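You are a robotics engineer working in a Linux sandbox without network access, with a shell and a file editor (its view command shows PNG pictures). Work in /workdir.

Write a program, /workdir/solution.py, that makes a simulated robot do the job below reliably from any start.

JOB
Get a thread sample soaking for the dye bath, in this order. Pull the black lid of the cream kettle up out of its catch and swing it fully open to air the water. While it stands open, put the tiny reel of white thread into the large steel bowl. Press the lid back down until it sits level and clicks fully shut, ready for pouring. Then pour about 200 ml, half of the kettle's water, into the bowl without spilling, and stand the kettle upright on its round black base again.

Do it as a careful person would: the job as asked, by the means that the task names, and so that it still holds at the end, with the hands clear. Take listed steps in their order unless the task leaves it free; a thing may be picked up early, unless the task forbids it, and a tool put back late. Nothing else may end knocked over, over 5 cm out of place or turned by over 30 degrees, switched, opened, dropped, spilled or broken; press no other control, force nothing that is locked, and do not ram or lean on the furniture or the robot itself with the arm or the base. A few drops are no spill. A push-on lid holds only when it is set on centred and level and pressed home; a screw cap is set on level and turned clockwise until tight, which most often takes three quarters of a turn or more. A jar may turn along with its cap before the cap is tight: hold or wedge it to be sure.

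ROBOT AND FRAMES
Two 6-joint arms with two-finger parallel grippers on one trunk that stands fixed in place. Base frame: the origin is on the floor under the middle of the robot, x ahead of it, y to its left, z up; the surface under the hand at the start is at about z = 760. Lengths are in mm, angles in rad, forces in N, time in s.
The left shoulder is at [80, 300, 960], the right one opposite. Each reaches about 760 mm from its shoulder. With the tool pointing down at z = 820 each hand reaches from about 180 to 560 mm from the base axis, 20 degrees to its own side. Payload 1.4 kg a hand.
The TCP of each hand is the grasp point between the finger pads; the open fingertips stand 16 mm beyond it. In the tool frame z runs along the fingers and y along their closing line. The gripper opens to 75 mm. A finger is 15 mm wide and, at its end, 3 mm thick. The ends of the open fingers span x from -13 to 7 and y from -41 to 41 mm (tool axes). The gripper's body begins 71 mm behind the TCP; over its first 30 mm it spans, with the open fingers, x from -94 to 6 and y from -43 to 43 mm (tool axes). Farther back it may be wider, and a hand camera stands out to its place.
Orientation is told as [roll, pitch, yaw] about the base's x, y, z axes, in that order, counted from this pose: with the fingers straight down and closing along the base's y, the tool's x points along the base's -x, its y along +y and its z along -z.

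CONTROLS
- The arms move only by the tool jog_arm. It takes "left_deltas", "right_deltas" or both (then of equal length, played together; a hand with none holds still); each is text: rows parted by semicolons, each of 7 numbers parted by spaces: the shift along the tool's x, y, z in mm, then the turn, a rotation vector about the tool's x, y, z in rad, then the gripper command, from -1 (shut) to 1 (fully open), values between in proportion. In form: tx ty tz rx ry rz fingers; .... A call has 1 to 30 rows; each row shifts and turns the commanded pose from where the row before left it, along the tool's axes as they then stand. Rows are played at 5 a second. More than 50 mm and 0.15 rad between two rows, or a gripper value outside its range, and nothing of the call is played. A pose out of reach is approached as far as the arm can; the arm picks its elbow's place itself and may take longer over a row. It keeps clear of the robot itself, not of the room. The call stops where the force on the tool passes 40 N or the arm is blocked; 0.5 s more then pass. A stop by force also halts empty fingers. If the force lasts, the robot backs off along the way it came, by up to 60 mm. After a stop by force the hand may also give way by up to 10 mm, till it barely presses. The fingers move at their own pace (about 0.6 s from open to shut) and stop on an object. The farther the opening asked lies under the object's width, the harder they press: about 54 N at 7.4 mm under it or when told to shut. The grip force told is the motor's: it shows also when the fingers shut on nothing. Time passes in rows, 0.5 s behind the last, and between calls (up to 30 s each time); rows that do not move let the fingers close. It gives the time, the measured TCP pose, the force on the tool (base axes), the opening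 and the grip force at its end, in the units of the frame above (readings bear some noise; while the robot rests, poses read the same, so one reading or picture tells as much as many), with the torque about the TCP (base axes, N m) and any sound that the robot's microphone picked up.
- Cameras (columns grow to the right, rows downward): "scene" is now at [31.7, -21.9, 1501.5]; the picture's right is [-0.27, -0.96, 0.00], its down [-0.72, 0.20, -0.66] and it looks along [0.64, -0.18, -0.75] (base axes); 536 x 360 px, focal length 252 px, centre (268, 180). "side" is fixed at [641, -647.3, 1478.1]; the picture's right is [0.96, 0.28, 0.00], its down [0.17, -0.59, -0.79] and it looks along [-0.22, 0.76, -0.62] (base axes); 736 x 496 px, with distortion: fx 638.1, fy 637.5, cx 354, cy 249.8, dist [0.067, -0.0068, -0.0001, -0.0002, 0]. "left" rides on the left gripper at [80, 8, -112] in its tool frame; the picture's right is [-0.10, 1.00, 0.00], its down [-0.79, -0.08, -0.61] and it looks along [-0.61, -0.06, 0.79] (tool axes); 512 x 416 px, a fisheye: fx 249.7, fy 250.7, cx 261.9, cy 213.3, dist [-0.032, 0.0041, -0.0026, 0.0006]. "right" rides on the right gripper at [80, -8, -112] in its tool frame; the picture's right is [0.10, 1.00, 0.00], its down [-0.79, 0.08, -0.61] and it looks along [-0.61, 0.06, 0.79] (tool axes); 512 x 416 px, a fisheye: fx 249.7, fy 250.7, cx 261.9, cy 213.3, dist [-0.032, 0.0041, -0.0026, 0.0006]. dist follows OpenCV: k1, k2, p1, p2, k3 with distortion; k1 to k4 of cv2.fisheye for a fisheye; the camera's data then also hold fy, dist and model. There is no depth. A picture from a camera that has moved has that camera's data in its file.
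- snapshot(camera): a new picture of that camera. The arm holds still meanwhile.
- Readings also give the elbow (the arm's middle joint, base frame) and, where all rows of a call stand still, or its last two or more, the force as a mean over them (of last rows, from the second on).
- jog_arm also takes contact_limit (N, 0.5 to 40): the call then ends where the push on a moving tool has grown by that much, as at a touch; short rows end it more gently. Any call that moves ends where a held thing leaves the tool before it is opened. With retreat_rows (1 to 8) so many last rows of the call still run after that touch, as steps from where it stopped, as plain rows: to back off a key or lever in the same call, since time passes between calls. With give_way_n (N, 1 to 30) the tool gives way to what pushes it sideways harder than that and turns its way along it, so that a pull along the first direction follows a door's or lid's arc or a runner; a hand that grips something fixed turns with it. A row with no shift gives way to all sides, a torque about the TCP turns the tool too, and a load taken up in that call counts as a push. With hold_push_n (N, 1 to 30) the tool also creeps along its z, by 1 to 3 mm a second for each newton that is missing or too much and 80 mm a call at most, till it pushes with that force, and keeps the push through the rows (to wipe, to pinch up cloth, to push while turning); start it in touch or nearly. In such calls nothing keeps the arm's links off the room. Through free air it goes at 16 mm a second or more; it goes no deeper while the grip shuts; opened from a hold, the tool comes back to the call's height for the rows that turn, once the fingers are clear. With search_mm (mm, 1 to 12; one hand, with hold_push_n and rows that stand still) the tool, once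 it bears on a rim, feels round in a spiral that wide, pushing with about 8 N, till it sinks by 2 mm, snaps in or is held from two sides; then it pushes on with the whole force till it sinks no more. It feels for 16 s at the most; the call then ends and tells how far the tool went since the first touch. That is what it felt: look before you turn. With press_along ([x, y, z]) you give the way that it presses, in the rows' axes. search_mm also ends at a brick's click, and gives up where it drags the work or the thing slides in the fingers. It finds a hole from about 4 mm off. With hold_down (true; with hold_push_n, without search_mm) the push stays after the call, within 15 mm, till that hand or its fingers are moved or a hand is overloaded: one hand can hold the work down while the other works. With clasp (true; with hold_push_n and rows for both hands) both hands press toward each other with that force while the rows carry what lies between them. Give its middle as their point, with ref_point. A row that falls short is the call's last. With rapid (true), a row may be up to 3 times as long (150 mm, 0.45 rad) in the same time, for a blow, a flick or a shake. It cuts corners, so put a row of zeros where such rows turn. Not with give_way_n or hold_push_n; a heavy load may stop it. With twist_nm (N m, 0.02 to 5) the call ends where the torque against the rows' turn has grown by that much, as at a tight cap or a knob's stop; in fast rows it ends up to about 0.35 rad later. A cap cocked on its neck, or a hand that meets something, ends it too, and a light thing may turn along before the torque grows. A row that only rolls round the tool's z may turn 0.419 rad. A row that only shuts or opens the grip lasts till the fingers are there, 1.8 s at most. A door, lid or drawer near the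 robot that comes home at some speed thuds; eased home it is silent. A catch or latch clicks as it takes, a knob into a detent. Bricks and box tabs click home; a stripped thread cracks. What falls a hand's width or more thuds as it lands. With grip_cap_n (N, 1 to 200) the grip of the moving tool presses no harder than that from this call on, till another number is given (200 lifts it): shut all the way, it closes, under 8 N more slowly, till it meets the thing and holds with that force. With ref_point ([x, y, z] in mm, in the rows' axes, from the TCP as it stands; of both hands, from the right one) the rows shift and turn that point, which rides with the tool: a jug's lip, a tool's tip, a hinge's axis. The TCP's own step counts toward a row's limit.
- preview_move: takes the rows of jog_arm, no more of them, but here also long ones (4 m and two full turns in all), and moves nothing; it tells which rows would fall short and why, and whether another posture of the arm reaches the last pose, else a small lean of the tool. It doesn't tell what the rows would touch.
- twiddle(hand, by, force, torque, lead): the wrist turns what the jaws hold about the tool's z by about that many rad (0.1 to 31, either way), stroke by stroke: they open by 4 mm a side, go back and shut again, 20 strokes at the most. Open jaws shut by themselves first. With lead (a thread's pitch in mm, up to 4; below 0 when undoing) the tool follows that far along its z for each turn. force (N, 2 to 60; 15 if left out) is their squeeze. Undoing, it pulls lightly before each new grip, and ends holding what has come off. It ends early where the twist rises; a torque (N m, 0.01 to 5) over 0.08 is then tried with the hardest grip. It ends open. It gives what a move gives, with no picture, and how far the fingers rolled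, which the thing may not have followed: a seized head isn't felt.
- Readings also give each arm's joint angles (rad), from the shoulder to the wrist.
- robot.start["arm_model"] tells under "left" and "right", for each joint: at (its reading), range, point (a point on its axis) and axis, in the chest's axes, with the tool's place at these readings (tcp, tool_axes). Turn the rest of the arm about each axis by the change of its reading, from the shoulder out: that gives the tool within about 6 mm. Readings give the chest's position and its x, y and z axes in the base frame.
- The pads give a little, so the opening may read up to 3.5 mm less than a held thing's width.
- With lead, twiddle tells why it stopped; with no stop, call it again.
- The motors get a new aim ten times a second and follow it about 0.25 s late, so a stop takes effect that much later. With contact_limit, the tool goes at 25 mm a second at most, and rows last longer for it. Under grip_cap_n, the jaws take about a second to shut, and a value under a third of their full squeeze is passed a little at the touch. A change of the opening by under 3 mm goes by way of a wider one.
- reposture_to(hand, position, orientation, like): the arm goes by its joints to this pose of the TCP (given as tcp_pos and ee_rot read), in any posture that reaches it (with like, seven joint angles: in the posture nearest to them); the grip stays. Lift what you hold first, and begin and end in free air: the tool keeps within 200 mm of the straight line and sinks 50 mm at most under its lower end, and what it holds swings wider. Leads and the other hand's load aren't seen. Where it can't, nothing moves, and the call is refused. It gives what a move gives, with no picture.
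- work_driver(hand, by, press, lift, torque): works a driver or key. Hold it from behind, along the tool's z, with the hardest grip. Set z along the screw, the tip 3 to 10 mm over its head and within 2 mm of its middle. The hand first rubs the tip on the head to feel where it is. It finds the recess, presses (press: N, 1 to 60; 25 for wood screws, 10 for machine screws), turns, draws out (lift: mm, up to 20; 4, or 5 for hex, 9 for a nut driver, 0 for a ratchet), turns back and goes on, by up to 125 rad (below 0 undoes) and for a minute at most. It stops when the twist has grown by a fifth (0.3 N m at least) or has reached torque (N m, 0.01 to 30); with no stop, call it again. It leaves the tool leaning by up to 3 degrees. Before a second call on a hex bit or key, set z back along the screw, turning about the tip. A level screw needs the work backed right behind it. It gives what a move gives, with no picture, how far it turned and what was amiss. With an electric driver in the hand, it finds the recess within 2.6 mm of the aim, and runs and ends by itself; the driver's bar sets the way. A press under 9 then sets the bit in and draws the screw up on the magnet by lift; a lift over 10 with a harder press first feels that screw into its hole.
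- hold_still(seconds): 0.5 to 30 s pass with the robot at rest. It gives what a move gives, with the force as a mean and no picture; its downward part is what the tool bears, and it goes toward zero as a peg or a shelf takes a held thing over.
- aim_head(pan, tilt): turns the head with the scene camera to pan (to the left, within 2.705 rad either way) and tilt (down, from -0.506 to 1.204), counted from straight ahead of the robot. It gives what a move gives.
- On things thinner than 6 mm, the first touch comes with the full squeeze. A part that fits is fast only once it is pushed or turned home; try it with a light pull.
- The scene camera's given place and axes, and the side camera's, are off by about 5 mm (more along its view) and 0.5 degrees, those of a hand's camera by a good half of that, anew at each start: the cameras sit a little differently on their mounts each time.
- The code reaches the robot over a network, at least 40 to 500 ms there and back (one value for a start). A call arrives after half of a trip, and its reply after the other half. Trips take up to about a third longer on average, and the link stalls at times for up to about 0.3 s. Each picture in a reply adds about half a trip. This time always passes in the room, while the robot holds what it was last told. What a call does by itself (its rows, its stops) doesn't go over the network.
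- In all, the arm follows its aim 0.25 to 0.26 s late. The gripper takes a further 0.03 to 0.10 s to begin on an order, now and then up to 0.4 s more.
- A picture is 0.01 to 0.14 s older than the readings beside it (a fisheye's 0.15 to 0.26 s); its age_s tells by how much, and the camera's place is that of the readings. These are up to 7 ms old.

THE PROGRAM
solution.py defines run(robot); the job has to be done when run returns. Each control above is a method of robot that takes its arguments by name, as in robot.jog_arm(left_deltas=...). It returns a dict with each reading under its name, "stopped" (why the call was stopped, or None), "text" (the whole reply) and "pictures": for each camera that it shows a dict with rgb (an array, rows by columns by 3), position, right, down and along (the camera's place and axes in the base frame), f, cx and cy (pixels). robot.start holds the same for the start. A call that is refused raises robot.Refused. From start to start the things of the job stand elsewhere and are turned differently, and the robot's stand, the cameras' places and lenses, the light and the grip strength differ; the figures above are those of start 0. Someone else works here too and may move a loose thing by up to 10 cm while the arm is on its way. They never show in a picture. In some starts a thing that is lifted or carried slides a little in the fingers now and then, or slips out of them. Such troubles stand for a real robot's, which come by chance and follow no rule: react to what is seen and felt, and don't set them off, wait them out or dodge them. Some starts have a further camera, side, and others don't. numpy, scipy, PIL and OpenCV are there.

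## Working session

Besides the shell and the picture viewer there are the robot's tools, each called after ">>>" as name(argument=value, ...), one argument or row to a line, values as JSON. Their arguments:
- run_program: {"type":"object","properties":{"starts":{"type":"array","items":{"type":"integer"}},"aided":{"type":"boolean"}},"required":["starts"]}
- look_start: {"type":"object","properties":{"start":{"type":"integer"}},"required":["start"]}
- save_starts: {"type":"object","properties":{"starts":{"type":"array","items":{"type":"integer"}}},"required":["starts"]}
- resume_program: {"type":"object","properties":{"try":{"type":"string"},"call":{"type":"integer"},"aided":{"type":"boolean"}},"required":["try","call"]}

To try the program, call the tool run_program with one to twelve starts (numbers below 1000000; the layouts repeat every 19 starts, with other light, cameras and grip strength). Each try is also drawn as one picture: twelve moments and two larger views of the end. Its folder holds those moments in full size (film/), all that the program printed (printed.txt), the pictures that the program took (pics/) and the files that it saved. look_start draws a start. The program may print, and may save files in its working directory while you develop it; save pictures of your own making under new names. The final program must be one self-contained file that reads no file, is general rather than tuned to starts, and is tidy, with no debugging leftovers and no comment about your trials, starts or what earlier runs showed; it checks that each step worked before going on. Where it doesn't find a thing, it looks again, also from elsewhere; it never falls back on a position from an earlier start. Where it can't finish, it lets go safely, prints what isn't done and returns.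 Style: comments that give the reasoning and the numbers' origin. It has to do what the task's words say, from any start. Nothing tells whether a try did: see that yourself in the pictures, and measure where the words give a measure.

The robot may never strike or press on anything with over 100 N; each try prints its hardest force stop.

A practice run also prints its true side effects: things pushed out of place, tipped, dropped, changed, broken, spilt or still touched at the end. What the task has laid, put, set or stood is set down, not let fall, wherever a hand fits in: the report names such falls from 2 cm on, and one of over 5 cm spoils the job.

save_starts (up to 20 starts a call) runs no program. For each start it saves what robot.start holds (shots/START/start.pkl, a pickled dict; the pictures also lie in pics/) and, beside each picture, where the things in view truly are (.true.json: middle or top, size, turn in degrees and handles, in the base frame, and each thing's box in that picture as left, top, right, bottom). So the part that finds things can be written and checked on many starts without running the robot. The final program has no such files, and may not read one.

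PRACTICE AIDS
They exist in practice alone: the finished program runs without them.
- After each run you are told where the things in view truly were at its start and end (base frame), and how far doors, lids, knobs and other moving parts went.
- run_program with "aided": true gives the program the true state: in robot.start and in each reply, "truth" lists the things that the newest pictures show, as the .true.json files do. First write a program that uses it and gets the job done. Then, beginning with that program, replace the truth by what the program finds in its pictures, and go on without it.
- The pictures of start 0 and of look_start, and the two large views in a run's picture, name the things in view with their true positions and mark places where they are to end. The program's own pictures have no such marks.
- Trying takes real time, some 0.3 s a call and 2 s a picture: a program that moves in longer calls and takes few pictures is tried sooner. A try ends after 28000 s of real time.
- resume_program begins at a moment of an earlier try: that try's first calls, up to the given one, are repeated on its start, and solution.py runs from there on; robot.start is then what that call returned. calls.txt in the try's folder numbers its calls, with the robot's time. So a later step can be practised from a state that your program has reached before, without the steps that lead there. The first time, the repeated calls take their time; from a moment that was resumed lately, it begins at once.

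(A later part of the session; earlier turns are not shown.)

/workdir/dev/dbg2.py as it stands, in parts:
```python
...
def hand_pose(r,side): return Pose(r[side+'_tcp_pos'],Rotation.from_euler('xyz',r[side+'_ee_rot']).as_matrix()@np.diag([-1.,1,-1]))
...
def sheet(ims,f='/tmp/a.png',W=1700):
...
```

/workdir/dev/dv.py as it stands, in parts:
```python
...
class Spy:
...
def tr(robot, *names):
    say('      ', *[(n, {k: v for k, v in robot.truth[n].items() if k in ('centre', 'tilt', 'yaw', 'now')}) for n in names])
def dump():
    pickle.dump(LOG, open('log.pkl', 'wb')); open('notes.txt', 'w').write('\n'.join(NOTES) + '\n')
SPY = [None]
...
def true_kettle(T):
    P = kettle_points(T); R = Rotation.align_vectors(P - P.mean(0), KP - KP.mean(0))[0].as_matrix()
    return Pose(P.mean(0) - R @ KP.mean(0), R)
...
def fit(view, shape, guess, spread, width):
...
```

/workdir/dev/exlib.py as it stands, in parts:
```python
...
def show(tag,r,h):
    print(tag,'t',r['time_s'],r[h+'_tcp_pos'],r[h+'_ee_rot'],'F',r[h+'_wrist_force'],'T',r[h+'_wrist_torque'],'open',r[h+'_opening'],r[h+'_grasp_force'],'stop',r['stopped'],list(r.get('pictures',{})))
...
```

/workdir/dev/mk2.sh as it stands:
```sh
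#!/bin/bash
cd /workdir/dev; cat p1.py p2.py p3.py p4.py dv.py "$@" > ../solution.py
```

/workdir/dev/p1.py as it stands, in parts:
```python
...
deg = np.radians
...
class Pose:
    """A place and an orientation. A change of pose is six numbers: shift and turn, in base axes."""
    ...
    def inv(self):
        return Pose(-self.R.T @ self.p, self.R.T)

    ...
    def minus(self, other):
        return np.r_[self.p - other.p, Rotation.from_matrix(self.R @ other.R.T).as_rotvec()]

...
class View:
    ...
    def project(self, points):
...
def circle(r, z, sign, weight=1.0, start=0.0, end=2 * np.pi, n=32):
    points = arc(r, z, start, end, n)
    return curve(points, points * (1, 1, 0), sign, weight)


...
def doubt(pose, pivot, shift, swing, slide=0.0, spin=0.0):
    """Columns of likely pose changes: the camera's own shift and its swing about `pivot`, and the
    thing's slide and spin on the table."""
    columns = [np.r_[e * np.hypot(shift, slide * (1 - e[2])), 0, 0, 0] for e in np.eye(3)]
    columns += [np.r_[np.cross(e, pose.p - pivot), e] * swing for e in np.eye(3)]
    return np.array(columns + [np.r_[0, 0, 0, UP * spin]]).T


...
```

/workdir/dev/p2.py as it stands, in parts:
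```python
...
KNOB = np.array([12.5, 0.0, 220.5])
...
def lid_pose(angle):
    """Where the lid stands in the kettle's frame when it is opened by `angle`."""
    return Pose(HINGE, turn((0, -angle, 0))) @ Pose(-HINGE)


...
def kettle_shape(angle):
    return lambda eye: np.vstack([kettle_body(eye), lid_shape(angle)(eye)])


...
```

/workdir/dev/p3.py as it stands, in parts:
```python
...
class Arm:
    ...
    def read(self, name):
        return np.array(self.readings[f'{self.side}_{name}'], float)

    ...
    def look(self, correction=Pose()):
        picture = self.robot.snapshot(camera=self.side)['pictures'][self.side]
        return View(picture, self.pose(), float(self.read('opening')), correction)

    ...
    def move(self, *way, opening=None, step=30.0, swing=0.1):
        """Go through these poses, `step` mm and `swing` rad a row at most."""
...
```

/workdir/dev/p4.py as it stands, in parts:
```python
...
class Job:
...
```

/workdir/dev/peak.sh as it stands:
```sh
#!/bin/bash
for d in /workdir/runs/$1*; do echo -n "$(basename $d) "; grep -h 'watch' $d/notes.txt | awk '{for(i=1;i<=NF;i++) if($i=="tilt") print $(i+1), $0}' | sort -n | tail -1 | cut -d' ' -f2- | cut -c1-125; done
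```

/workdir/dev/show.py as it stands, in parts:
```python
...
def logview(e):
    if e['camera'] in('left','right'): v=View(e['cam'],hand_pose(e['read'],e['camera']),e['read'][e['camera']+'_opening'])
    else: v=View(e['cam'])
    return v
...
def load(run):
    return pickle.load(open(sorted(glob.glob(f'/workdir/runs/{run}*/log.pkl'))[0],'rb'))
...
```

```bash
cd /workdir/dev; ./peak.sh 026; grep -h plan ../runs/026*/notes.txt | tr '\n' ';'; echo; grep -v -E 'fit #' ../runs/026_start1003/notes.txt | awk '/levelled/{c++} c>=1' | sed -e 's/| err.* op/op/' -e 's/lead.*//' | cut -c1-170
```

```text
026_start1003 #179 t=317 watch 0.72 true [530.9 -88.6 972.6] tilt 80.91 lean 0.4 | fit-true [ 18.8 -11.3  -3.2] [-2.  -0.4  0.1] | err [-0.
026_start20 #138 t=249 watch 0.65 true [714.3 -65.  965.5] tilt 82.97 lean -0.7 | fit-true [-4.3 -0.3 -0.3] [-0.5  0.4  0.1] | err [-1.4 
026_start2011 #152 t=309 watch 0.72 true [ 619.1 -165.3  967.8] tilt 82.69 lean -0.3 | fit-true [-1.9  1.8 -0.1] [-0.3  0.5  1.1] | err [-0
026_start3027 #132 t=213 watch 0.68 true [ 622.  -189.1  967.6] tilt 82.67 lean 0.9 | fit-true [ 8.8 -2.8  1.1] [-0.7 -0.6  1.8] | err [-0.
026_start34 #127 t=207 watch 0.73 true [546.3 -99.4 968.3] tilt 82.52 lean -0.6 | fit-true [ 0.4 -4.   0.1] [-0.5  0.9  0.5] | err [-0.6 
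026_start36 #131 t=264 watch 0.72 true [ 512.5 -162.1  970. ] tilt 82.65 lean -0.4 | fit-true [-7.8 -4.8 -0.2] [-0.3  0.4 -0.5] | err [-0
026_start39 #139 t=243 watch 0.69 true [657.7 -80.1 967.8] tilt 82.22 lean 0.1 | fit-true [1.8 7.8 0.4] [-0.6 -0.  -0.4] | err [-0.3 -0.6
026_start4040 #138 t=245 watch 0.67 true [ 584.1 -144.5  968.6] tilt 82.45 lean 0.2 | fit-true [-16.5   8.1   0.5] [-0.4 -0.2 -2.9] | err [
#99 t=190 plan 0.45 15.00 0.00;#151 t=279 plan 0.45 15.00 0.00;#108 t=199 plan 0.45 35.00 20.00;#124 t=263 plan 0.45 15.00 0.00;#104 t=179 plan 0.45 15.00 0.00;#99 t=173 plan 0.45 15.00 0.00;#101 t=209 plan 0.45 15.00 0.00;#109 t=194 plan 0.25 35.00 10.00;#110 t=204 plan 0.45 15.00 0.00;
#84 t=169 levelled 0.87 <[559.  -89.2 776. ] [-0.   0.7 90.5]> <[559.9 168.  760. ] [-0.4  0.   0.6]>
#93 t=183 watch 0.85 true [559.3 -90.5 776.1] tilt -0.05 lean -0.1 | fit-true [-2.4  0.6 -0.3] [-0.5  0.   0.1] op 21.8 
#95 t=186 watch 0.84 true [560.6 -89.7 777. ] tilt -0.83 lean -0.0 | fit-true [-2.1  0.2 -0. ] [-0.8 -0.2  0.1] op 21.8 
#97 t=188 watch 0.86 true [549.4 -92.3 785.2] tilt -0.11 lean 2.9 | fit-true [-1.9 -0.  -0.3] [-0.6  0.   0.2] op 21.8 
#99 t=190 watch 0.61 true [ 582.5 -107.9  798.2] tilt 12.64 lean 6.7 | fit-true [-17.3   5.2  38.9] [ 6.  -5.3 13. ] op 27.5 
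#99 t=190 plan 0.45 15.00 0.00
#101 t=193 watch 0.42 true [ 594.1 -115.6  806.6] tilt 16.46 lean 14.0 | fit-true [-99.7  31.3  28.5] [25.6  0.6 45.3] op 22.8 
#101 t=193 TROUBLE pour and stand the kettle back the kettle is not to be seen in the hand
#103 t=196 watch 0.43 true [ 601.  -106.4  801.4] tilt 10.54 lean 19.0 | fit-true [-91.9  17.6  31.9] [17.7 -6.8 49. ] op 22.8 
#105 t=199 watch 0.36 true [ 598.9 -110.2  802.4] tilt 11.58 lean 19.0 | fit-true [-24.2 -18.5  67.2] [-11.4 -22.2  46.2] op 22.8 
#107 t=202 watch 0.47 true [ 612.6 -108.8  795.9] tilt 10.24 lean 18.0 | fit-true [-89.1  21.4  31.3] [19.2 -7.  58. ] op 22.8 
#109 t=206 watch 0.45 true [ 623.6 -110.   790.8] tilt 7.94 lean 16.3 | fit-true [-94.1  17.2  35.4] [13.1 -5.4 59.2] op 22.8 
#111 t=208 watch 0.81 true [ 630.4 -111.1  788.3] tilt 5.98 lean 15.6 | fit-true [-5.1  3.4 -0.4] [-0.4 -0.5  1.4] op 22.8 
#113 t=212 watch 0.84 true [603.8 -95.1 783.4] tilt -1.60 lean -2.8 | fit-true [-3.6  1.  -1.1] [-0.4  0.6  0.6] op 22.8 
#115 t=215 watch 0.81 true [594.  -96.2 781.3] tilt -0.23 lean -4.1 | fit-true [-2.9  0.  -0.8] [-0.7  0.4  0.3] op 22.8 
#117 t=218 watch 0.83 true [591.4 -96.1 781.9] tilt -0.97 lean -4.5 | fit-true [-2.5 -0.2 -1.2] [-0.7  0.4  0.2] op 22.8 
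#119 t=221 watch 0.85 true [548.1 -75.2 781.3] tilt -4.23 lean 0.5 | fit-true [-1.3 -0.9 -0.9] [-0.7  0.3  0.6] op 22.4 
#126 t=235 survey 0.71 0.85 <[552.5 -79.9 778.6] [ 0.1 -0.2 90.4]> <[561.2 169.  769.4] [ 0.1 -0.6 -0. ]>
#128 t=243 survey 0.72 0.85 <[551.4 -79.9 779.2] [ 0.1  0.  90.6]> <[560.7 168.7 770.2] [ 0.1 -0.6  0. ]>
#131 t=253 levelled 0.67 <[570.2 -91.3 776. ] [ 0.8  0.  91.7]> <[561.1 168.5 760. ] [-0.  -0.8  2.8]>
#145 t=272 watch 0.82 true [548.8 -76.3 780.1] tilt -3.26 lean 0.7 | fit-true [ 20.6 -15.1  -3.2] [-2.2 -0.9  0.1] op 21.8 
#147 t=275 watch 0.82 true [549.8 -76.9 780. ] tilt -3.11 lean 0.6 | fit-true [ 20.1 -15.3  -3. ] [-2.5 -1.1  0.1] op 21.8 
#149 t=277 watch 0.81 true [545.4 -79.5 798.4] tilt -1.45 lean 2.2 | fit-true [ 20.7 -15.   -3.3] [-2.3 -0.9 -0.3] op 21.8 
#151 t=279 watch 0.80 true [555.8 -78.1 838.7] tilt -1.56 lean 0.3 | fit-true [ 19.8 -12.6  -4.1] [-2.  -1.   0.4] op 21.8 
#151 t=279 plan 0.45 15.00 0.00
#153 t=282 watch 0.81 true [545.4 -91.7 847.2] tilt 10.66 lean 1.4 | fit-true [ 19.4 -13.9  -3.3] [-2.3 -1.1  0.3] op 21.8 
#155 t=284 watch 0.81 true [541.6 -93.6 872.9] tilt 22.67 lean 1.4 | fit-true [ 19.8 -12.7  -3.7] [-2.3 -1.   0.7] op 21.8 
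#157 t=287 watch 0.76 true [534.5 -92.6 899.6] tilt 35.47 lean 0.3 | fit-true [ 18.8 -12.2  -3.1] [-2.4 -0.8  0.5] op 21.9 
#159 t=290 watch 0.77 true [528.5 -85.6 908.9] tilt 47.22 lean 0.5 | fit-true [ 19.  -12.4  -3.7] [-2.1 -0.5  0.4] op 21.9 
#161 t=293 watch 0.73 true [527.9 -98.7 915.2] tilt 57.99 lean 1.3 | fit-true [ 18.2 -13.   -3.7] [-2.2 -0.3  0.1] op 21.8 
#163 t=296 watch 0.75 true [534.1 -91.4 936.5] tilt 65.18 lean -0.5 | fit-true [ 16.6 -12.9  -5.4] [-2.   0.3  0.4] op 21.8 
#165 t=298 watch 0.75 true [533.4 -95.7 943.1] tilt 69.69 lean -0.0 | fit-true [ 18.3 -11.2  -3. ] [-2.  -0.3  0.4] op 21.8 
#167 t=301 watch 0.76 true [533.1 -93.4 948.9] tilt 71.85 lean -0.1 | fit-true [ 19.3 -12.6  -3. ] [-2.  -0.5  0. ] op 21.8 
#169 t=303 watch 0.74 true [531.3 -92.5 953.9] tilt 73.67 lean -0.2 | fit-true [ 18.3 -11.3  -3.5] [-1.9 -0.   0.3] op 21.8 
#171 t=306 watch 0.75 true [532.4 -94.2 957.4] tilt 75.47 lean -0.2 | fit-true [ 18.8 -10.7  -4.2] [-1.6  0.1  0.3] op 21.8 
#173 t=310 watch 0.73 true [529.9 -93.9 960.3] tilt 77.47 lean 0.3 | fit-true [ 18.5 -10.9  -4.1] [-1.7  0.2  0.3] op 21.8 
#175 t=312 watch 0.72 true [531.9 -92.2 965.5] tilt 79.01 lean -0.1 | fit-true [ 18.5 -11.3  -4. ] [-1.6 -0.2  0. ] op 21.8 
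#177 t=314 watch 0.71 true [532.5 -88.8 970.2] tilt 80.03 lean -0.3 | fit-true [ 18.1 -11.   -3.9] [-1.7  0.1  0.1] op 21.8 
#179 t=317 watch 0.72 true [530.9 -88.6 972.6] tilt 80.91 lean 0.4 | fit-true [ 18.8 -11.3  -3.2] [-2.  -0.4  0.1] op 21.8 
#181 t=327 watch 0.72 true [531.5 -87.7 973.1] tilt 80.87 lean 0.3 | fit-true [ 18.3 -11.8  -3.5] [-2.  -0.3 -0.1] op 21.8 
#183 t=330 watch 0.73 true [533.3 -86.9 944.6] tilt 74.93 lean 0.3 | fit-true [ 18.4 -12.5  -4.8] [-2.  -0.1 -0.1] op 21.8 
#185 t=332 watch 0.75 true [536.4 -95.6 939.6] tilt 63.57 lean -0.5 | fit-true [ 19.2 -12.3  -3.4] [-2.1 -0.7  0.2] op 21.8 
#187 t=334 watch 0.73 true [530.2 -91.7 912.2] tilt 52.52 lean 0.9 | fit-true [ 18.8 -13.   -3.9] [-1.9 -0.3  0.2] op 21.8 
#189 t=337 watch 0.74 true [ 536.2 -101.9  896.4] tilt 38.93 lean 0.8 | fit-true [ 18.9 -11.7  -3.3] [-2.3 -0.6  0.6] op 21.8 
#191 t=340 watch 0.80 true [ 540.4 -101.5  877.4] tilt 23.56 lean 1.3 | fit-true [ 19.4 -13.2  -3.6] [-2.3 -0.9  0.4] op 21.8 
#193 t=342 watch 0.82 true [548.3 -90.5 875.5] tilt 9.86 lean -0.8 | fit-true [ 19.4 -12.5  -3.6] [-2.2 -1.1 -0.1] op 21.8 
#195 t=344 watch 0.83 true [549.9 -81.  842.6] tilt -1.62 lean 1.1 | fit-true [ 17.7 -13.6  -6.9] [-2.1 -0.1  0.3] op 21.8 
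#197 t=347 watch 0.83 true [547.6 -83.7 848.7] tilt -1.39 lean 2.1 | fit-true [ 19.  -12.8  -4.3] [-2.  -0.5  0.1] op 21.8 
#199 t=349 watch 0.80 true [561.3 -76.3 847.4] tilt -2.77 lean -1.4 | fit-true [ 19.2 -12.1  -3.3] [-1.9 -0.7  0.2] op 21.8 
#201 t=352 watch 0.82 true [553.6 -82.7 816.1] tilt -2.31 lean 0.5 | fit-true [ 19.3 -13.5  -5.1] [-1.6 -0.4  0.4] op 21.8 
#203 t=354 watch 0.84 true [556.4 -83.2 804.1] tilt -2.35 lean -0.1 | fit-true [ 20.  -14.   -3.6] [-1.9 -0.6  0.3] op 21.8 
#205 t=356 watch 0.84 true [554.5 -84.4 798.9] tilt -1.85 lean 0.1 | fit-true [ 20.  -13.8  -3.3] [-1.8 -0.6  0.4] op 21.8 
#207 t=359 watch 0.83 true [552.4 -82.8 788.5] tilt -1.95 lean 0.8 | fit-true [ 20.5 -15.2  -3.5] [-2.3 -1.   0.1] op 21.8 
#209 t=361 watch 0.84 true [551.  -81.5 778.7] tilt -1.84 lean 1.1 | fit-true [ 20.5 -14.7  -3.2] [-2.  -0.8  0.2] op 21.8 
#211 t=364 watch 0.83 true [551.3 -82.  778.6] tilt -1.68 lean 1.0 | fit-true [ 19.8 -14.   -3.2] [-1.8 -0.6  0.3] op 21.8 
#211 t=364 off [-2.1 -0.5 -0.6] [-0.1  0.5 -0.1]
#215 t=372 off [-1.4 -0.9 -0.9] [-0.2  0.4  0.3]
#216 t=376 place pitch 72
```

```bash
cd /workdir/dev; grep -v -E 'watch|kettle_round|reel_shape' ../runs/026_start2011/notes.txt | awk '/floor/{c++} c>=1' | head -30 | cut -c1-200
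```

```text
#60 t=122 floor 19.60
      fit #64 kettle_body 0.9 [-1.3  0.8  1.2] [-0.   0.  -0.6]
      fit #64 bowl_shape 0.86 [-10.9 -10.9   7.5] [-0.2 -0.5 -0.2]
#64 t=132 survey 0.90 0.86 <[ 601.1 -138.5  782.9] [-0.1  0.1 89.3]> <[634.1 104.1 767.5] [-0.2 -0.5 -0.2]>
      fit #66 kettle_body 0.9 [13.1 -3.4  2.8] [0.1 0.1 0.1]
#66 t=143 lid 82.00 0.60
      fit #69 kettle_shape 0.84 [ 2.1 -2.3 -3. ] [-0.2  0.7 -0.1]
      fit #72 kettle_shape 0.81 [1.4 2.3 1.5] [ 0.2 -0.3 -0.4]
   !! 77 161.2 None ['heard: click']
#77 t=161 TROUBLE shut the lid the fingers shut to 0 mm, which is not the right thing
      fit #82 kettle_body 0.92 [-1.5  0.6  0.9] [ 0.   0.  -1.1]
      fit #82 bowl_shape 0.86 [-10.8 -10.9   7.5] [-0.2 -0.5 -0.2]
#82 t=171 survey 0.92 0.86 <[ 600.8 -139.1  783.2] [-0.1  0.2 88.8]> <[634.2 104.1 767.5] [-0.2 -0.5 -0.2]>
      fit #84 kettle_body 0.91 [12.6 -2.6  3. ] [0.1 0.2 0.3]
#84 t=181 lid 1.00 0.76
      fit #86 kettle_shape 0.78 [-1.1  2.7  1.1] [ 0.3 -0.4 -0.1]
      fit #89 kettle_shape 0.79 [ 0.8 -0.7 -1.1] [ 0.   0.1 -0.5]
   !! 94 206.3 None ['heard: click']
#95 t=208 click True 0
      fit #101 kettle_body 0.9 [ 2.8 -3.9 -1. ] [-0.4  0.4 -0.2]
#101 t=217 lid 1.00 0.74
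      fit #105 kettle_body 0.91 [-1.3  0.7  1.2] [ 0.   0.  -1.3]
      fit #105 bowl_shape 0.86 [-10.9 -11.    7.5] [-0.2 -0.5 -0.2]
#105 t=227 survey 0.91 0.86 <[ 601.5 -138.7  782.9] [-0.1  0.1 88.6]> <[634.1 104.  767.5] [-0.2 -0.5 -0.2]>
      fit #107 kettle_shape 0.87 [ 6.8 -8.9 33. ] [-4.  -0.9  1.8]
      fit #107 bowl_shape 0.76 [ 0.8 -0.2  2.6] [ 0.1 -0.1 -0.1]
#107 t=236 levelled 0.76 <[ 608.2 -139.9  776. ] [ 0.1  0.6 90.4]> <[633.1 103.4 760. ] [-0.5 -0.   1.7]>
      fit #110 kettle_shape 0.85 [ 6.4 -1.7  0.7] [ 0.4  0.  -2.3]
      fit #112 kettle_shape 0.79 [ 1.  -0.7  0. ] [-0.2  0.2  0.1]
      fit #118 kettle_shape 0.85 [-0.2 -1.5  1. ] [ 0.1 -0.   0.5]
```

```bash
cd /workdir/dev; ./show.py 026_start1003 97 99 101 103 109 111 --full --H=380; grep -E 'watch' ../runs/026_start1003/notes.txt | head -14 | sed -e 's/true.*| err/err/' | cut -c1-200; python3 - <<'EOF'
import pickle,glob,numpy as np
np.set_printoptions(precision=1,suppress=True,linewidth=200)
for e in pickle.load(open('/workdir/runs/026_start1003/log.pkl','rb')):
    if 90<e['n']<122: r=e['read']; print(e['n'],np.array(r['right_tcp_pos']),np.degrees(r['right_ee_rot']),r['right_wrist_force'],r['right_wrist_torque'],r['right_opening'],r['right_grasp_force'],[l for l in r['text'].split('\n') if not l.startswith(('left','right','chest','head','time'))])
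EOF
```

```text
#93 t=183 watch 0.85 err [-0.8 -1.2 -0.7] [ 0.9 -0.  -0.9] op 21.8 lead [ 0.2 -2.1 -2.9] [-0.2  0.4  0.4]
#95 t=186 watch 0.84 err [-0.7 -1.7 -4.6] [-1.   0.9 -0.2] op 21.8 lead [-0.4 -2.9 -3.4] [ 0.4  0.3 -0.2]
#97 t=188 watch 0.86 err [ 7.3  4.8 19.2] [ 0.5 -2.6  0.2] op 21.8 lead [-0.9 -4.1 -6.7] [-0.3  0.9 -0.3]
#99 t=190 watch 0.61 err [-10.6   0.8 -17.3] [-0.9  2.8  0.3] op 27.5 lead [ 4.2 -0.7  6.8] [ 0.1 -0.9 -0.2]
#101 t=193 watch 0.42 err [-2.  -2.5 -1. ] [-3.6  0.5  0.4] op 22.8 lead [-3.2 -0.2 -5.3] [-0.6  1.1  0. ]
#103 t=196 watch 0.43 err [  0.7  -1.2 -21.5] [-1.   1.6 -0.4] op 22.8 lead [-4.6 -1.9 -6. ] [-3.1  1.4  0.3]
#105 t=199 watch 0.36 err [ 4.5 -0.2  5.4] [-1.1  0.6 -0.5] op 22.8 lead [ -4.1  -2.8 -21.1] [-3.8  2.5 -0. ]
#107 t=202 watch 0.47 err [ -5.8  -1.3 -26. ] [-1.5  3.3 -0.4] op 22.8 lead [ -0.9  -2.9 -17.3] [-4.6  2.9 -0.4]
#109 t=206 watch 0.45 err [ -8.4  -1.4 -37.3] [-1.8  6.3 -0.2] op 22.8 lead [ -4.9  -3.8 -35.5] [-5.6  5.2 -0.7]
#111 t=208 watch 0.81 err [ -8.4   0.1 -42.7] [-2.3  7.8  0.5] op 22.8 lead [-10.8  -4.8 -61.6] [-6.9  9.6 -0.8]
#113 t=212 watch 0.84 err [-2.8 10.3 18.2] [ 6.3 -4.1  3.7] op 22.8 lead [-16.6  -4.7 -91.6] [-8.5 15.1 -0.5]
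#115 t=215 watch 0.81 err [-12.1   6.5   3.1] [4.2 1.1 2. ] op 22.8 lead [-18.6   2.5 -78.8] [-4.1 12.2  2.1]
#117 t=218 watch 0.83 err [-12.2   6.9  -4.2] [ 2.9  2.3 -0.2] op 22.8 lead [-27.    7.1 -76.6] [-1.1 12.9  3.5]
#119 t=221 watch 0.85 err [ 7.7 -3.8 -1.3] [-0.9 -1.8 -5. ] op 22.4 lead [-35.6  11.9 -79.6] [ 0.9 14.5  3.4]
93 [ 574.2 -218.1  856.2] [-19.5 -72.   22. ] [-2.8, -1.2, 2.3] [-0.19, -0.1, 0.05] 21.8 50.1 []
95 [ 575.9 -215.2  860. ] [-15.7 -73.3  18.1] [2.7, -0.1, -13.1] [-1.24, -0.27, 0.11] 21.8 50.5 []
97 [ 569.3 -218.5  869.9] [-14.8 -70.5  17. ] [4.1, 1.1, -19.4] [-1.39, -0.28, 0.02] 21.8 50.1 []
99 [ 586.7 -215.9  938.1] [-16.  -76.3  17.7] [0.4, -2.1, -12.8] [-1.38, -0.37, 0.23] 27.5 37.8 []
101 [ 578.  -199.   966.3] [-31.3 -77.7  33.8] [8.9, 1.4, -14.5] [-0.68, 0.04, -0.07] 22.8 49.9 []
103 [ 578.9 -209.4  947. ] [ 18.7 -80.5 -14.4] [0.4, 0.7, -4.1] [-0.95, 0.47, -0.12] 22.8 50.2 []
105 [ 575.1 -210.4  950.1] [ 17.8 -79.5 -13.4] [-2.4, -0.9, -13.0] [-0.66, 0.07, -0.06] 22.8 50.2 []
107 [ 584.  -210.3  941.5] [ 24.9 -82.  -20.5] [1.0, 0.4, -1.8] [-0.76, 0.44, -0.1] 22.8 50.0 []
109 [ 586.6 -210.2  932.8] [ 39.5 -84.5 -35.3] [1.0, -0.6, -0.3] [-0.55, 0.38, -0.07] 22.8 50.0 []
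111 [ 586.6 -211.7  926.2] [ 55.1 -85.2 -51.5] [1.1, -1.3, 1.3] [-0.38, 0.3, -0.11] 22.8 49.5 []
113 [ 571.4 -214.   910.5] [-130.6  -83.8  176.5] [-0.5, -0.4, 4.2] [-0.62, -0.33, -0.11] 22.8 49.7 []
115 [ 576.7 -216.3  912.1] [-80.4 -83.6 138.9] [-1.3, 0.0, 4.5] [-0.2, -0.55, -0.29] 22.8 49.6 []
117 [ 575.9 -218.   911.6] [-56.8 -82.9 121.1] [3.2, -1.9, 5.7] [-0.52, -0.42, -0.36] 22.8 49.9 []
119 [ 554.2 -206.7  905.9] [ -1.1 -84.5  74.4] [0.7, -2.1, 6.7] [-0.58, -0.47, -0.12] 22.4 50.6 []
```

View /tmp/a.png

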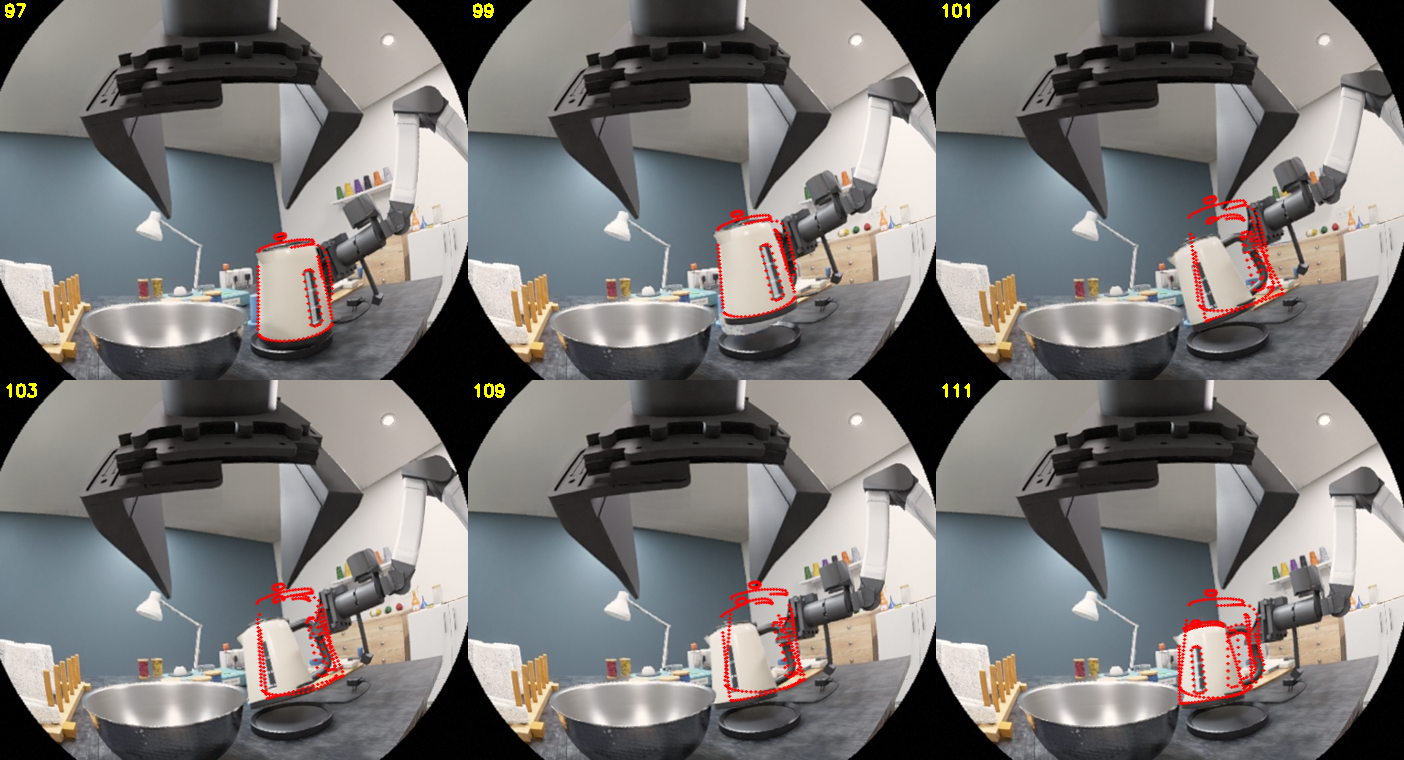

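```bash
cd /workdir/dev; cat > e15.py <<'EOF'

def run(robot):
    SPY[0] = robot = Spy(robot)
    try:
        job = Job(robot)
        arm = job.right
        arm.opening = 50
        arm.look(); tr(robot, 'kettle lid')
        for o in (36, 28, 24, 0):
            arm.move(opening=o); arm.look(); tr(robot, 'kettle lid')
    finally:
        dump()
EOF
./mk2.sh e15.py; sed -n 70,78p ../runs/026_start2011/calls.txt
```

```text
70 151.2 s jog_arm
71 152.4 s jog_arm
72 152.9 s snapshot
73 156.0 s jog_arm
74 157.2 s jog_arm
75 158.4 s jog_arm
76 159.6 s jog_arm
77 161.2 s jog_arm
78 162.8 s jog_arm
```

>>> resume_program(
  try="026_start2011",
  call=76,
  aided=true,
)

```text
start 2011: the program ran to its end; ended at 165 s after 9 calls; force stops 0; side effects: none; picture: runs/027_start2011/film.png
truly, at the start (base frame, mm): kettle lid middle [611.0, -143.0, 975.0], turned to -0.0 degrees (shut 0.0, open 82.0); thread spool middle [399.0, 265.0, 781.0], turned -158.0 degrees; dye bowl middle [640.0, 106.0, 822.0], turned 4.0 degrees; kettle middle [610.0, -171.0, 874.0], turned -90.0 degrees; kettle switch middle [513.0, -195.0, 798.0], turned to 0.0 degrees (shut 0.0, open 14.0); kettle plug middle [590.0, -380.0, 781.0], turned -90.0 degrees; kettle base cord middle [619.0, -268.0, 769.0]; kettle base middle [610.0, -140.0, 771.0], turned -90.0 degrees; ball winder core middle [790.0, -180.0, 807.0], turned -90.0 degrees
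truly, at the end (base frame, mm): kettle lid middle [611.0, -144.0, 975.0], turned to -0.0 degrees (shut 0.0, open 82.0); thread spool middle [675.0, 97.0, 778.0], turned -62.0 degrees; dye bowl middle [640.0, 106.0, 822.0], turned 4.0 degrees; kettle middle [610.0, -172.0, 874.0], turned -90.0 degrees; kettle switch middle [513.0, -195.0, 798.0], turned to 0.0 degrees (shut 0.0, open 14.0); kettle base cord middle [619.0, -268.0, 769.0]; kettle base middle [610.0, -140.0, 771.0], turned -90.0 degrees; kettle plug middle [590.0, -380.0, 781.0], turned -90.0 degrees; ball winder core middle [790.0, -180.0, 807.0], turned -90.0 degrees; ball winder core middle [850.0, -260.0, 807.0], turned -90.0 degrees; empty spool middle [850.0, -40.0, 811.0], turned -90.0 degrees; full spool middle [920.0, -110.0, 811.0], turned -90.0 degrees; empty spool middle [870.0, 40.0, 811.0], turned -90.0 degrees
truly, parts that move: kettle lid turns from 0 (shut) to 82 (open) degrees: -0 at the start, -0 to 82 on the way, -0 at the end; kettle switch turns from 0 (shut) to 14 (open) degrees: 0 at the start, 0 to 0 on the way, 0 at the end
```

```bash
cd /workdir/dev; cat ../runs/027*/notes.txt | cut -c1-200; ./show.py 026_start2011 72 027 1 3 5 7 --full --H=520
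```

```text
       ('kettle lid', {'centre': [610.0, -194.0, 1032.0], 'now': 82.0})
       ('kettle lid', {'centre': [610.0, -194.0, 1032.0], 'now': 82.0})
       ('kettle lid', {'centre': [610.0, -194.0, 1032.0], 'now': 82.0})
       ('kettle lid', {'centre': [610.0, -193.0, 1032.0], 'now': 81.4})
   !! 8 163.7 None ['heard: click']
       ('kettle lid', {'centre': [611.0, -144.0, 975.0], 'now': -0.0})
```

View /tmp/a.png

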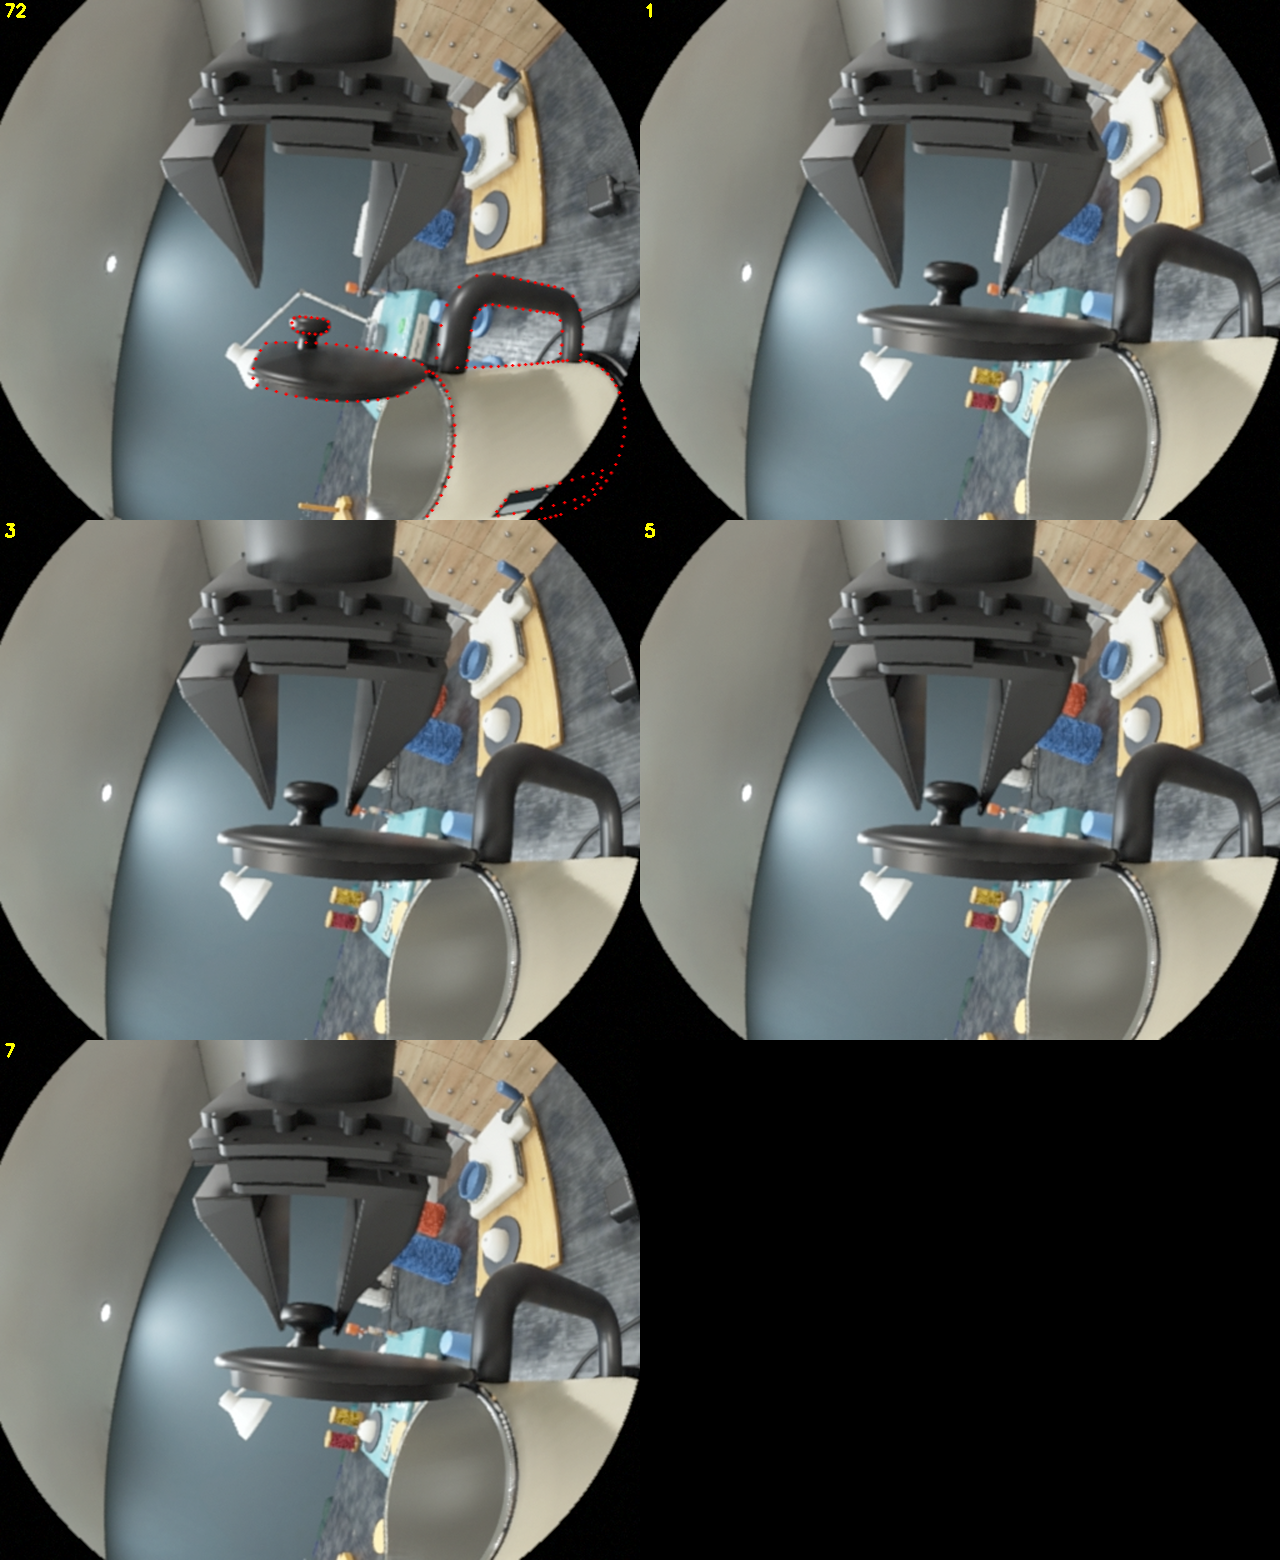

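```bash
cd /workdir/dev; cat > t34.py <<'EOF'
exec(open('/workdir/dev/show.py').read().split("if __name__")[0])
def note(*a): pass
np.set_printoptions(precision=1,suppress=True,linewidth=200)
k=Pose(*[e for e in load('026_start2011') if e['n']==72][0]['fits'][0]['pose'])
ims=[]
for e in load('027')[:4]:
    v=logview(e); H=hand_pose(e['read'],'right'); op=e['read']['right_opening']
    q,s=fit(v,kettle_shape(deg(82)),k,doubt(k,v.pivot,3,deg(1),2,.05),9)
    print(e['n'],s,'knob in tool: planned',(H.inv()@k@lid_pose(deg(82)))(KNOB),'seen',(H.inv()@q@lid_pose(deg(82)))(KNOB),op)
    S=7; c=v.project(H.p); x0,y0=int(c[0]-50),int(c[1]-45)
    im=cv2.resize((255*(v.rgb/255)**.5).astype(np.uint8),None,fx=S,fy=S,interpolation=cv2.INTER_CUBIC)
    for p in v.project(H([(x,s*op/2,z) for s in(-1,1) for x,z in((7,16),(-13,16),(8,0),(9,-16))]+[(0,0,0)])): cv2.circle(im,tuple((((p+.5)*S-.5)*16).astype(int).tolist()),50,(0,255,0),-1,cv2.LINE_AA,4)
    ims.append(np.ascontiguousarray(im[y0*S:(y0+80)*S,x0*S:(x0+100)*S][::-1,::-1]))
sheet(ims)
EOF
python3 t34.py
```

```text
1 0.795763362788918 knob in tool: planned [ 1.  -1.7  1.3] seen [ 3.8 -0.9  0.4] 49.8
3 0.788990065708517 knob in tool: planned [ 1.1 -1.6  1.3] seen [ 4.2 -0.8  0.5] 35.6
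5 0.8024736291654242 knob in tool: planned [ 1.4 -1.6  1.4] seen [ 4.1 -0.8  0.5] 27.9
7 0.7969026150905999 knob in tool: planned [ 1.2 -0.9  1.3] seen [4.8 0.1 0.9] 23.7
```

View /tmp/a.png

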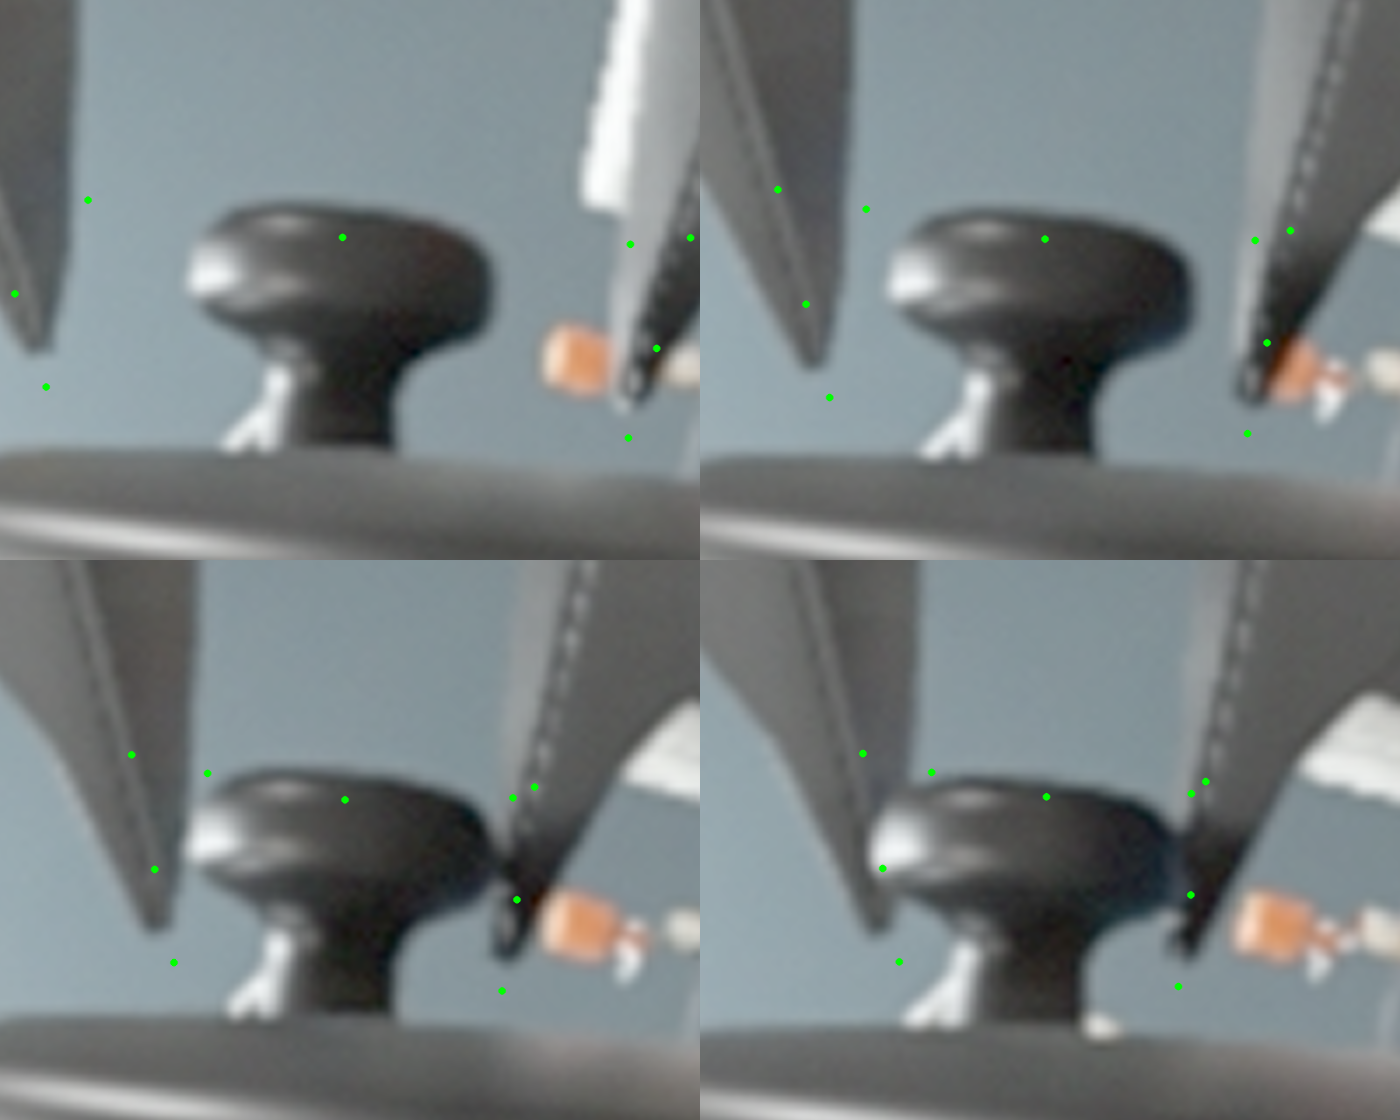

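```bash
cd /workdir/dev; cat > t35.py <<'EOF'
exec(open('/workdir/dev/show.py').read().split("if __name__")[0])
exec(open('/workdir/dev/dv.py').read().split("def kettle_points")[1].join(['def kettle_points','']).split('_fit = fit')[0])
np.set_printoptions(precision=1,suppress=True,linewidth=200)
for p in sorted(glob.glob('/workdir/runs/02[1-6]*/log.pkl')):
    H=[];B=[]
    for e in pickle.load(open(p,'rb')):
        if e['camera']!='left' or not e['truth'] or not e['fits'] or e['fits'][0]['name']!='kettle_shape' or not 15<e['read']['right_opening']<30: continue
        T={t['name']:t for t in e['truth']}
        try: k=true_kettle(T)
        except KeyError: continue
        H.append((e['n'],k.inv()@hand_pose(e['read'],'right'),e['read']['right_opening']))
        for f in e['fits']:
            if f['name']=='base_shape': B.append((round(float(f['score']),2),(f['pose'][0]-f['guess'][0])[:2].round(1).tolist()))
    if len(H)<3: continue
    d=np.array([b[1].minus(a[1]) for a,b in zip(H,H[1:])]); tot=np.array([b[1].minus(H[2][1]) for b in H[2:]])
    print(p.split('/')[3],'jump %.0f mm %.1f deg; total %.0f mm %.1f deg'%(np.linalg.norm(d[:,:3],axis=1).max(),np.degrees(np.linalg.norm(d[:,3:],axis=1).max()),np.linalg.norm(tot[:,:3],axis=1).max(),np.degrees(np.linalg.norm(tot[:,3:],axis=1).max())),'op',min(h[2] for h in H),max(h[2] for h in H),B[:3])
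    if '1003' in p:
        for n,h,o in H[:14]: print('    ',n,h.p,np.degrees(h.minus(H[0][1])[3:]),o)
EOF
python3 t35.py
```

```text
021_start1 jump 9 mm 1.7 deg; total 25 mm 4.9 deg op 22.2 22.8 [(0.89, [-2.3, -2.5])]
021_start16 jump 7 mm 1.3 deg; total 13 mm 2.6 deg op 20.9 21.0 [(0.88, [-1.6, -0.1])]
021_start17 jump 6 mm 1.4 deg; total 6 mm 1.5 deg op 22.1 22.7 [(0.79, [-1.4, -1.6]), (0.82, [-4.6, -1.6])]
021_start2 jump 7 mm 1.5 deg; total 11 mm 2.3 deg op 21.4 21.7 [(0.91, [-0.7, 2.2])]
021_start5 jump 7 mm 1.4 deg; total 24 mm 4.6 deg op 21.3 21.6 [(0.87, [-2.0, 2.0])]
022_start4 jump 5 mm 1.2 deg; total 5 mm 1.6 deg op 21.8 22.2 [(0.88, [-0.5, -0.0])]
022_start9 jump 9 mm 2.4 deg; total 9 mm 2.6 deg op 20.3 21.4 [(0.77, [-1.6, -0.5]), (0.59, [-4.8, -0.4]), (0.61, [-4.5, -6.0])]
023_start3 jump 6 mm 1.3 deg; total 10 mm 2.6 deg op 20.8 21.8 [(0.84, [-0.6, 2.7])]
023_start7 jump 9 mm 2.4 deg; total 6 mm 2.7 deg op 21.0 21.9 [(0.82, [0.1, 1.2])]
023_start8 jump 8 mm 1.4 deg; total 24 mm 5.5 deg op 21.2 21.4 [(0.86, [-1.0, 1.8])]
023_start9 jump 6 mm 1.1 deg; total 8 mm 1.6 deg op 21.2 21.3 [(0.91, [-0.6, 3.5])]
024_start10 jump 8 mm 2.1 deg; total 27 mm 5.8 deg op 21.6 21.9 [(0.91, [2.1, 5.1])]
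024_start11 jump 7 mm 1.3 deg; total 19 mm 3.8 deg op 21.9 22.0 [(0.85, [-1.7, -1.3])]
024_start12 jump 5 mm 1.0 deg; total 11 mm 1.9 deg op 22.0 22.3 [(0.86, [-1.0, 0.3])]
024_start13 jump 11 mm 1.8 deg; total 20 mm 3.4 deg op 21.2 21.3 [(0.89, [-0.8, -0.4])]
024_start14 jump 6 mm 1.3 deg; total 7 mm 1.5 deg op 22.2 22.5 [(0.79, [-0.5, -3.4])]
024_start6 jump 12 mm 3.4 deg; total 43 mm 9.0 deg op 20.6 21.2 [(0.92, [1.0, 3.1])]
025_start15 jump 6 mm 1.7 deg; total 13 mm 3.9 deg op 21.4 23.0 [(0.86, [-2.5, 1.6])]
025_start18 jump 7 mm 1.2 deg; total 16 mm 2.2 deg op 21.7 21.8 [(0.81, [-1.1, 1.3])]
025_start20 jump 20 mm 8.5 deg; total 27 mm 7.0 deg op 19.8 21.5 [(0.88, [-2.6, -4.7]), (0.89, [-0.8, 2.3]), (0.87, [1.2, 0.8])]
025_start21 jump 6 mm 1.2 deg; total 12 mm 2.2 deg op 21.0 21.7 [(0.91, [-1.2, 0.3])]
025_start24 jump 7 mm 1.7 deg; total 24 mm 4.5 deg op 21.3 21.4 [(0.87, [-1.1, -1.5])]
025_start35 jump 6 mm 1.0 deg; total 15 mm 2.7 deg op 21.4 21.7 [(0.8, [1.0, -1.4])]
025_start36 jump 6 mm 1.3 deg; total 7 mm 1.2 deg op 22.1 22.2 [(0.86, [-1.0, 0.1])]
026_start1003 jump 57 mm 71.7 deg; total 55 mm 70.9 deg op 21.8 27.5 [(0.66, [-1.4, -0.9]), (0.78, [1.6, -4.3])]
     93 [-127.7  -13.2   80.2] [0. 0. 0.] 21.8
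     95 [-124.4  -14.5   84.8] [-0.9 -0.7  0.1] 21.8
     97 [-126.2  -14.7   85.8] [-1.  -0.9 -0.1] 21.8
     99 [-132.1  -14.9  116.5] [-11.7 -14.6  13.5] 27.5
     101 [-115.7   -5.7  138.9] [-25.8 -12.4  41.6] 22.8
     103 [-115.9   -6.1  137.3] [-25.8 -14.   45.7] 22.8
     105 [-116.1   -5.3  137.6] [-25.1 -14.4  47.5] 22.8
     107 [-116.6   -6.4  136.7] [-26.1 -14.9  47.9] 22.8
     109 [-115.5   -5.6  134.9] [-26.2 -15.   48.3] 22.8
     111 [-115.    -5.3  133.4] [-25.9 -14.6  48.6] 22.8
     113 [-119.6   -4.8  130.4] [-14.8 -12.6  58.7] 22.8
     115 [-120.7   -3.6  131.4] [-10.4 -11.   62.2] 22.8
     117 [-120.4   -2.1  132. ] [-6.8 -9.8 66. ] 22.8
     119 [-122.1   -3.1  134. ] [-3.9 -8.5 70.3] 22.4
026_start20 jump 9 mm 1.6 deg; total 26 mm 4.5 deg op 21.1 21.3 [(0.86, [-1.7, -3.0])]
026_start2011 jump 6 mm 3.2 deg; total 14 mm 3.4 deg op 20.5 21.1 [(0.86, [0.1, 0.7])]
026_start3027 jump 10 mm 2.2 deg; total 40 mm 8.1 deg op 21.4 21.6 [(0.81, [2.3, -0.9])]
026_start34 jump 7 mm 2.6 deg; total 7 mm 3.5 deg op 20.8 21.5 [(0.88, [-0.9, 1.0])]
026_start36 jump 5 mm 1.1 deg; total 7 mm 1.2 deg op 21.8 22.1 [(0.87, [0.1, 0.4])]
026_start39 jump 7 mm 1.2 deg; total 25 mm 4.7 deg op 20.7 21.1 [(0.88, [-0.3, -1.2])]
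026_start4040 jump 6 mm 1.0 deg; total 11 mm 2.0 deg op 22.2 22.4 [(0.85, [-0.6, -1.0])]
```

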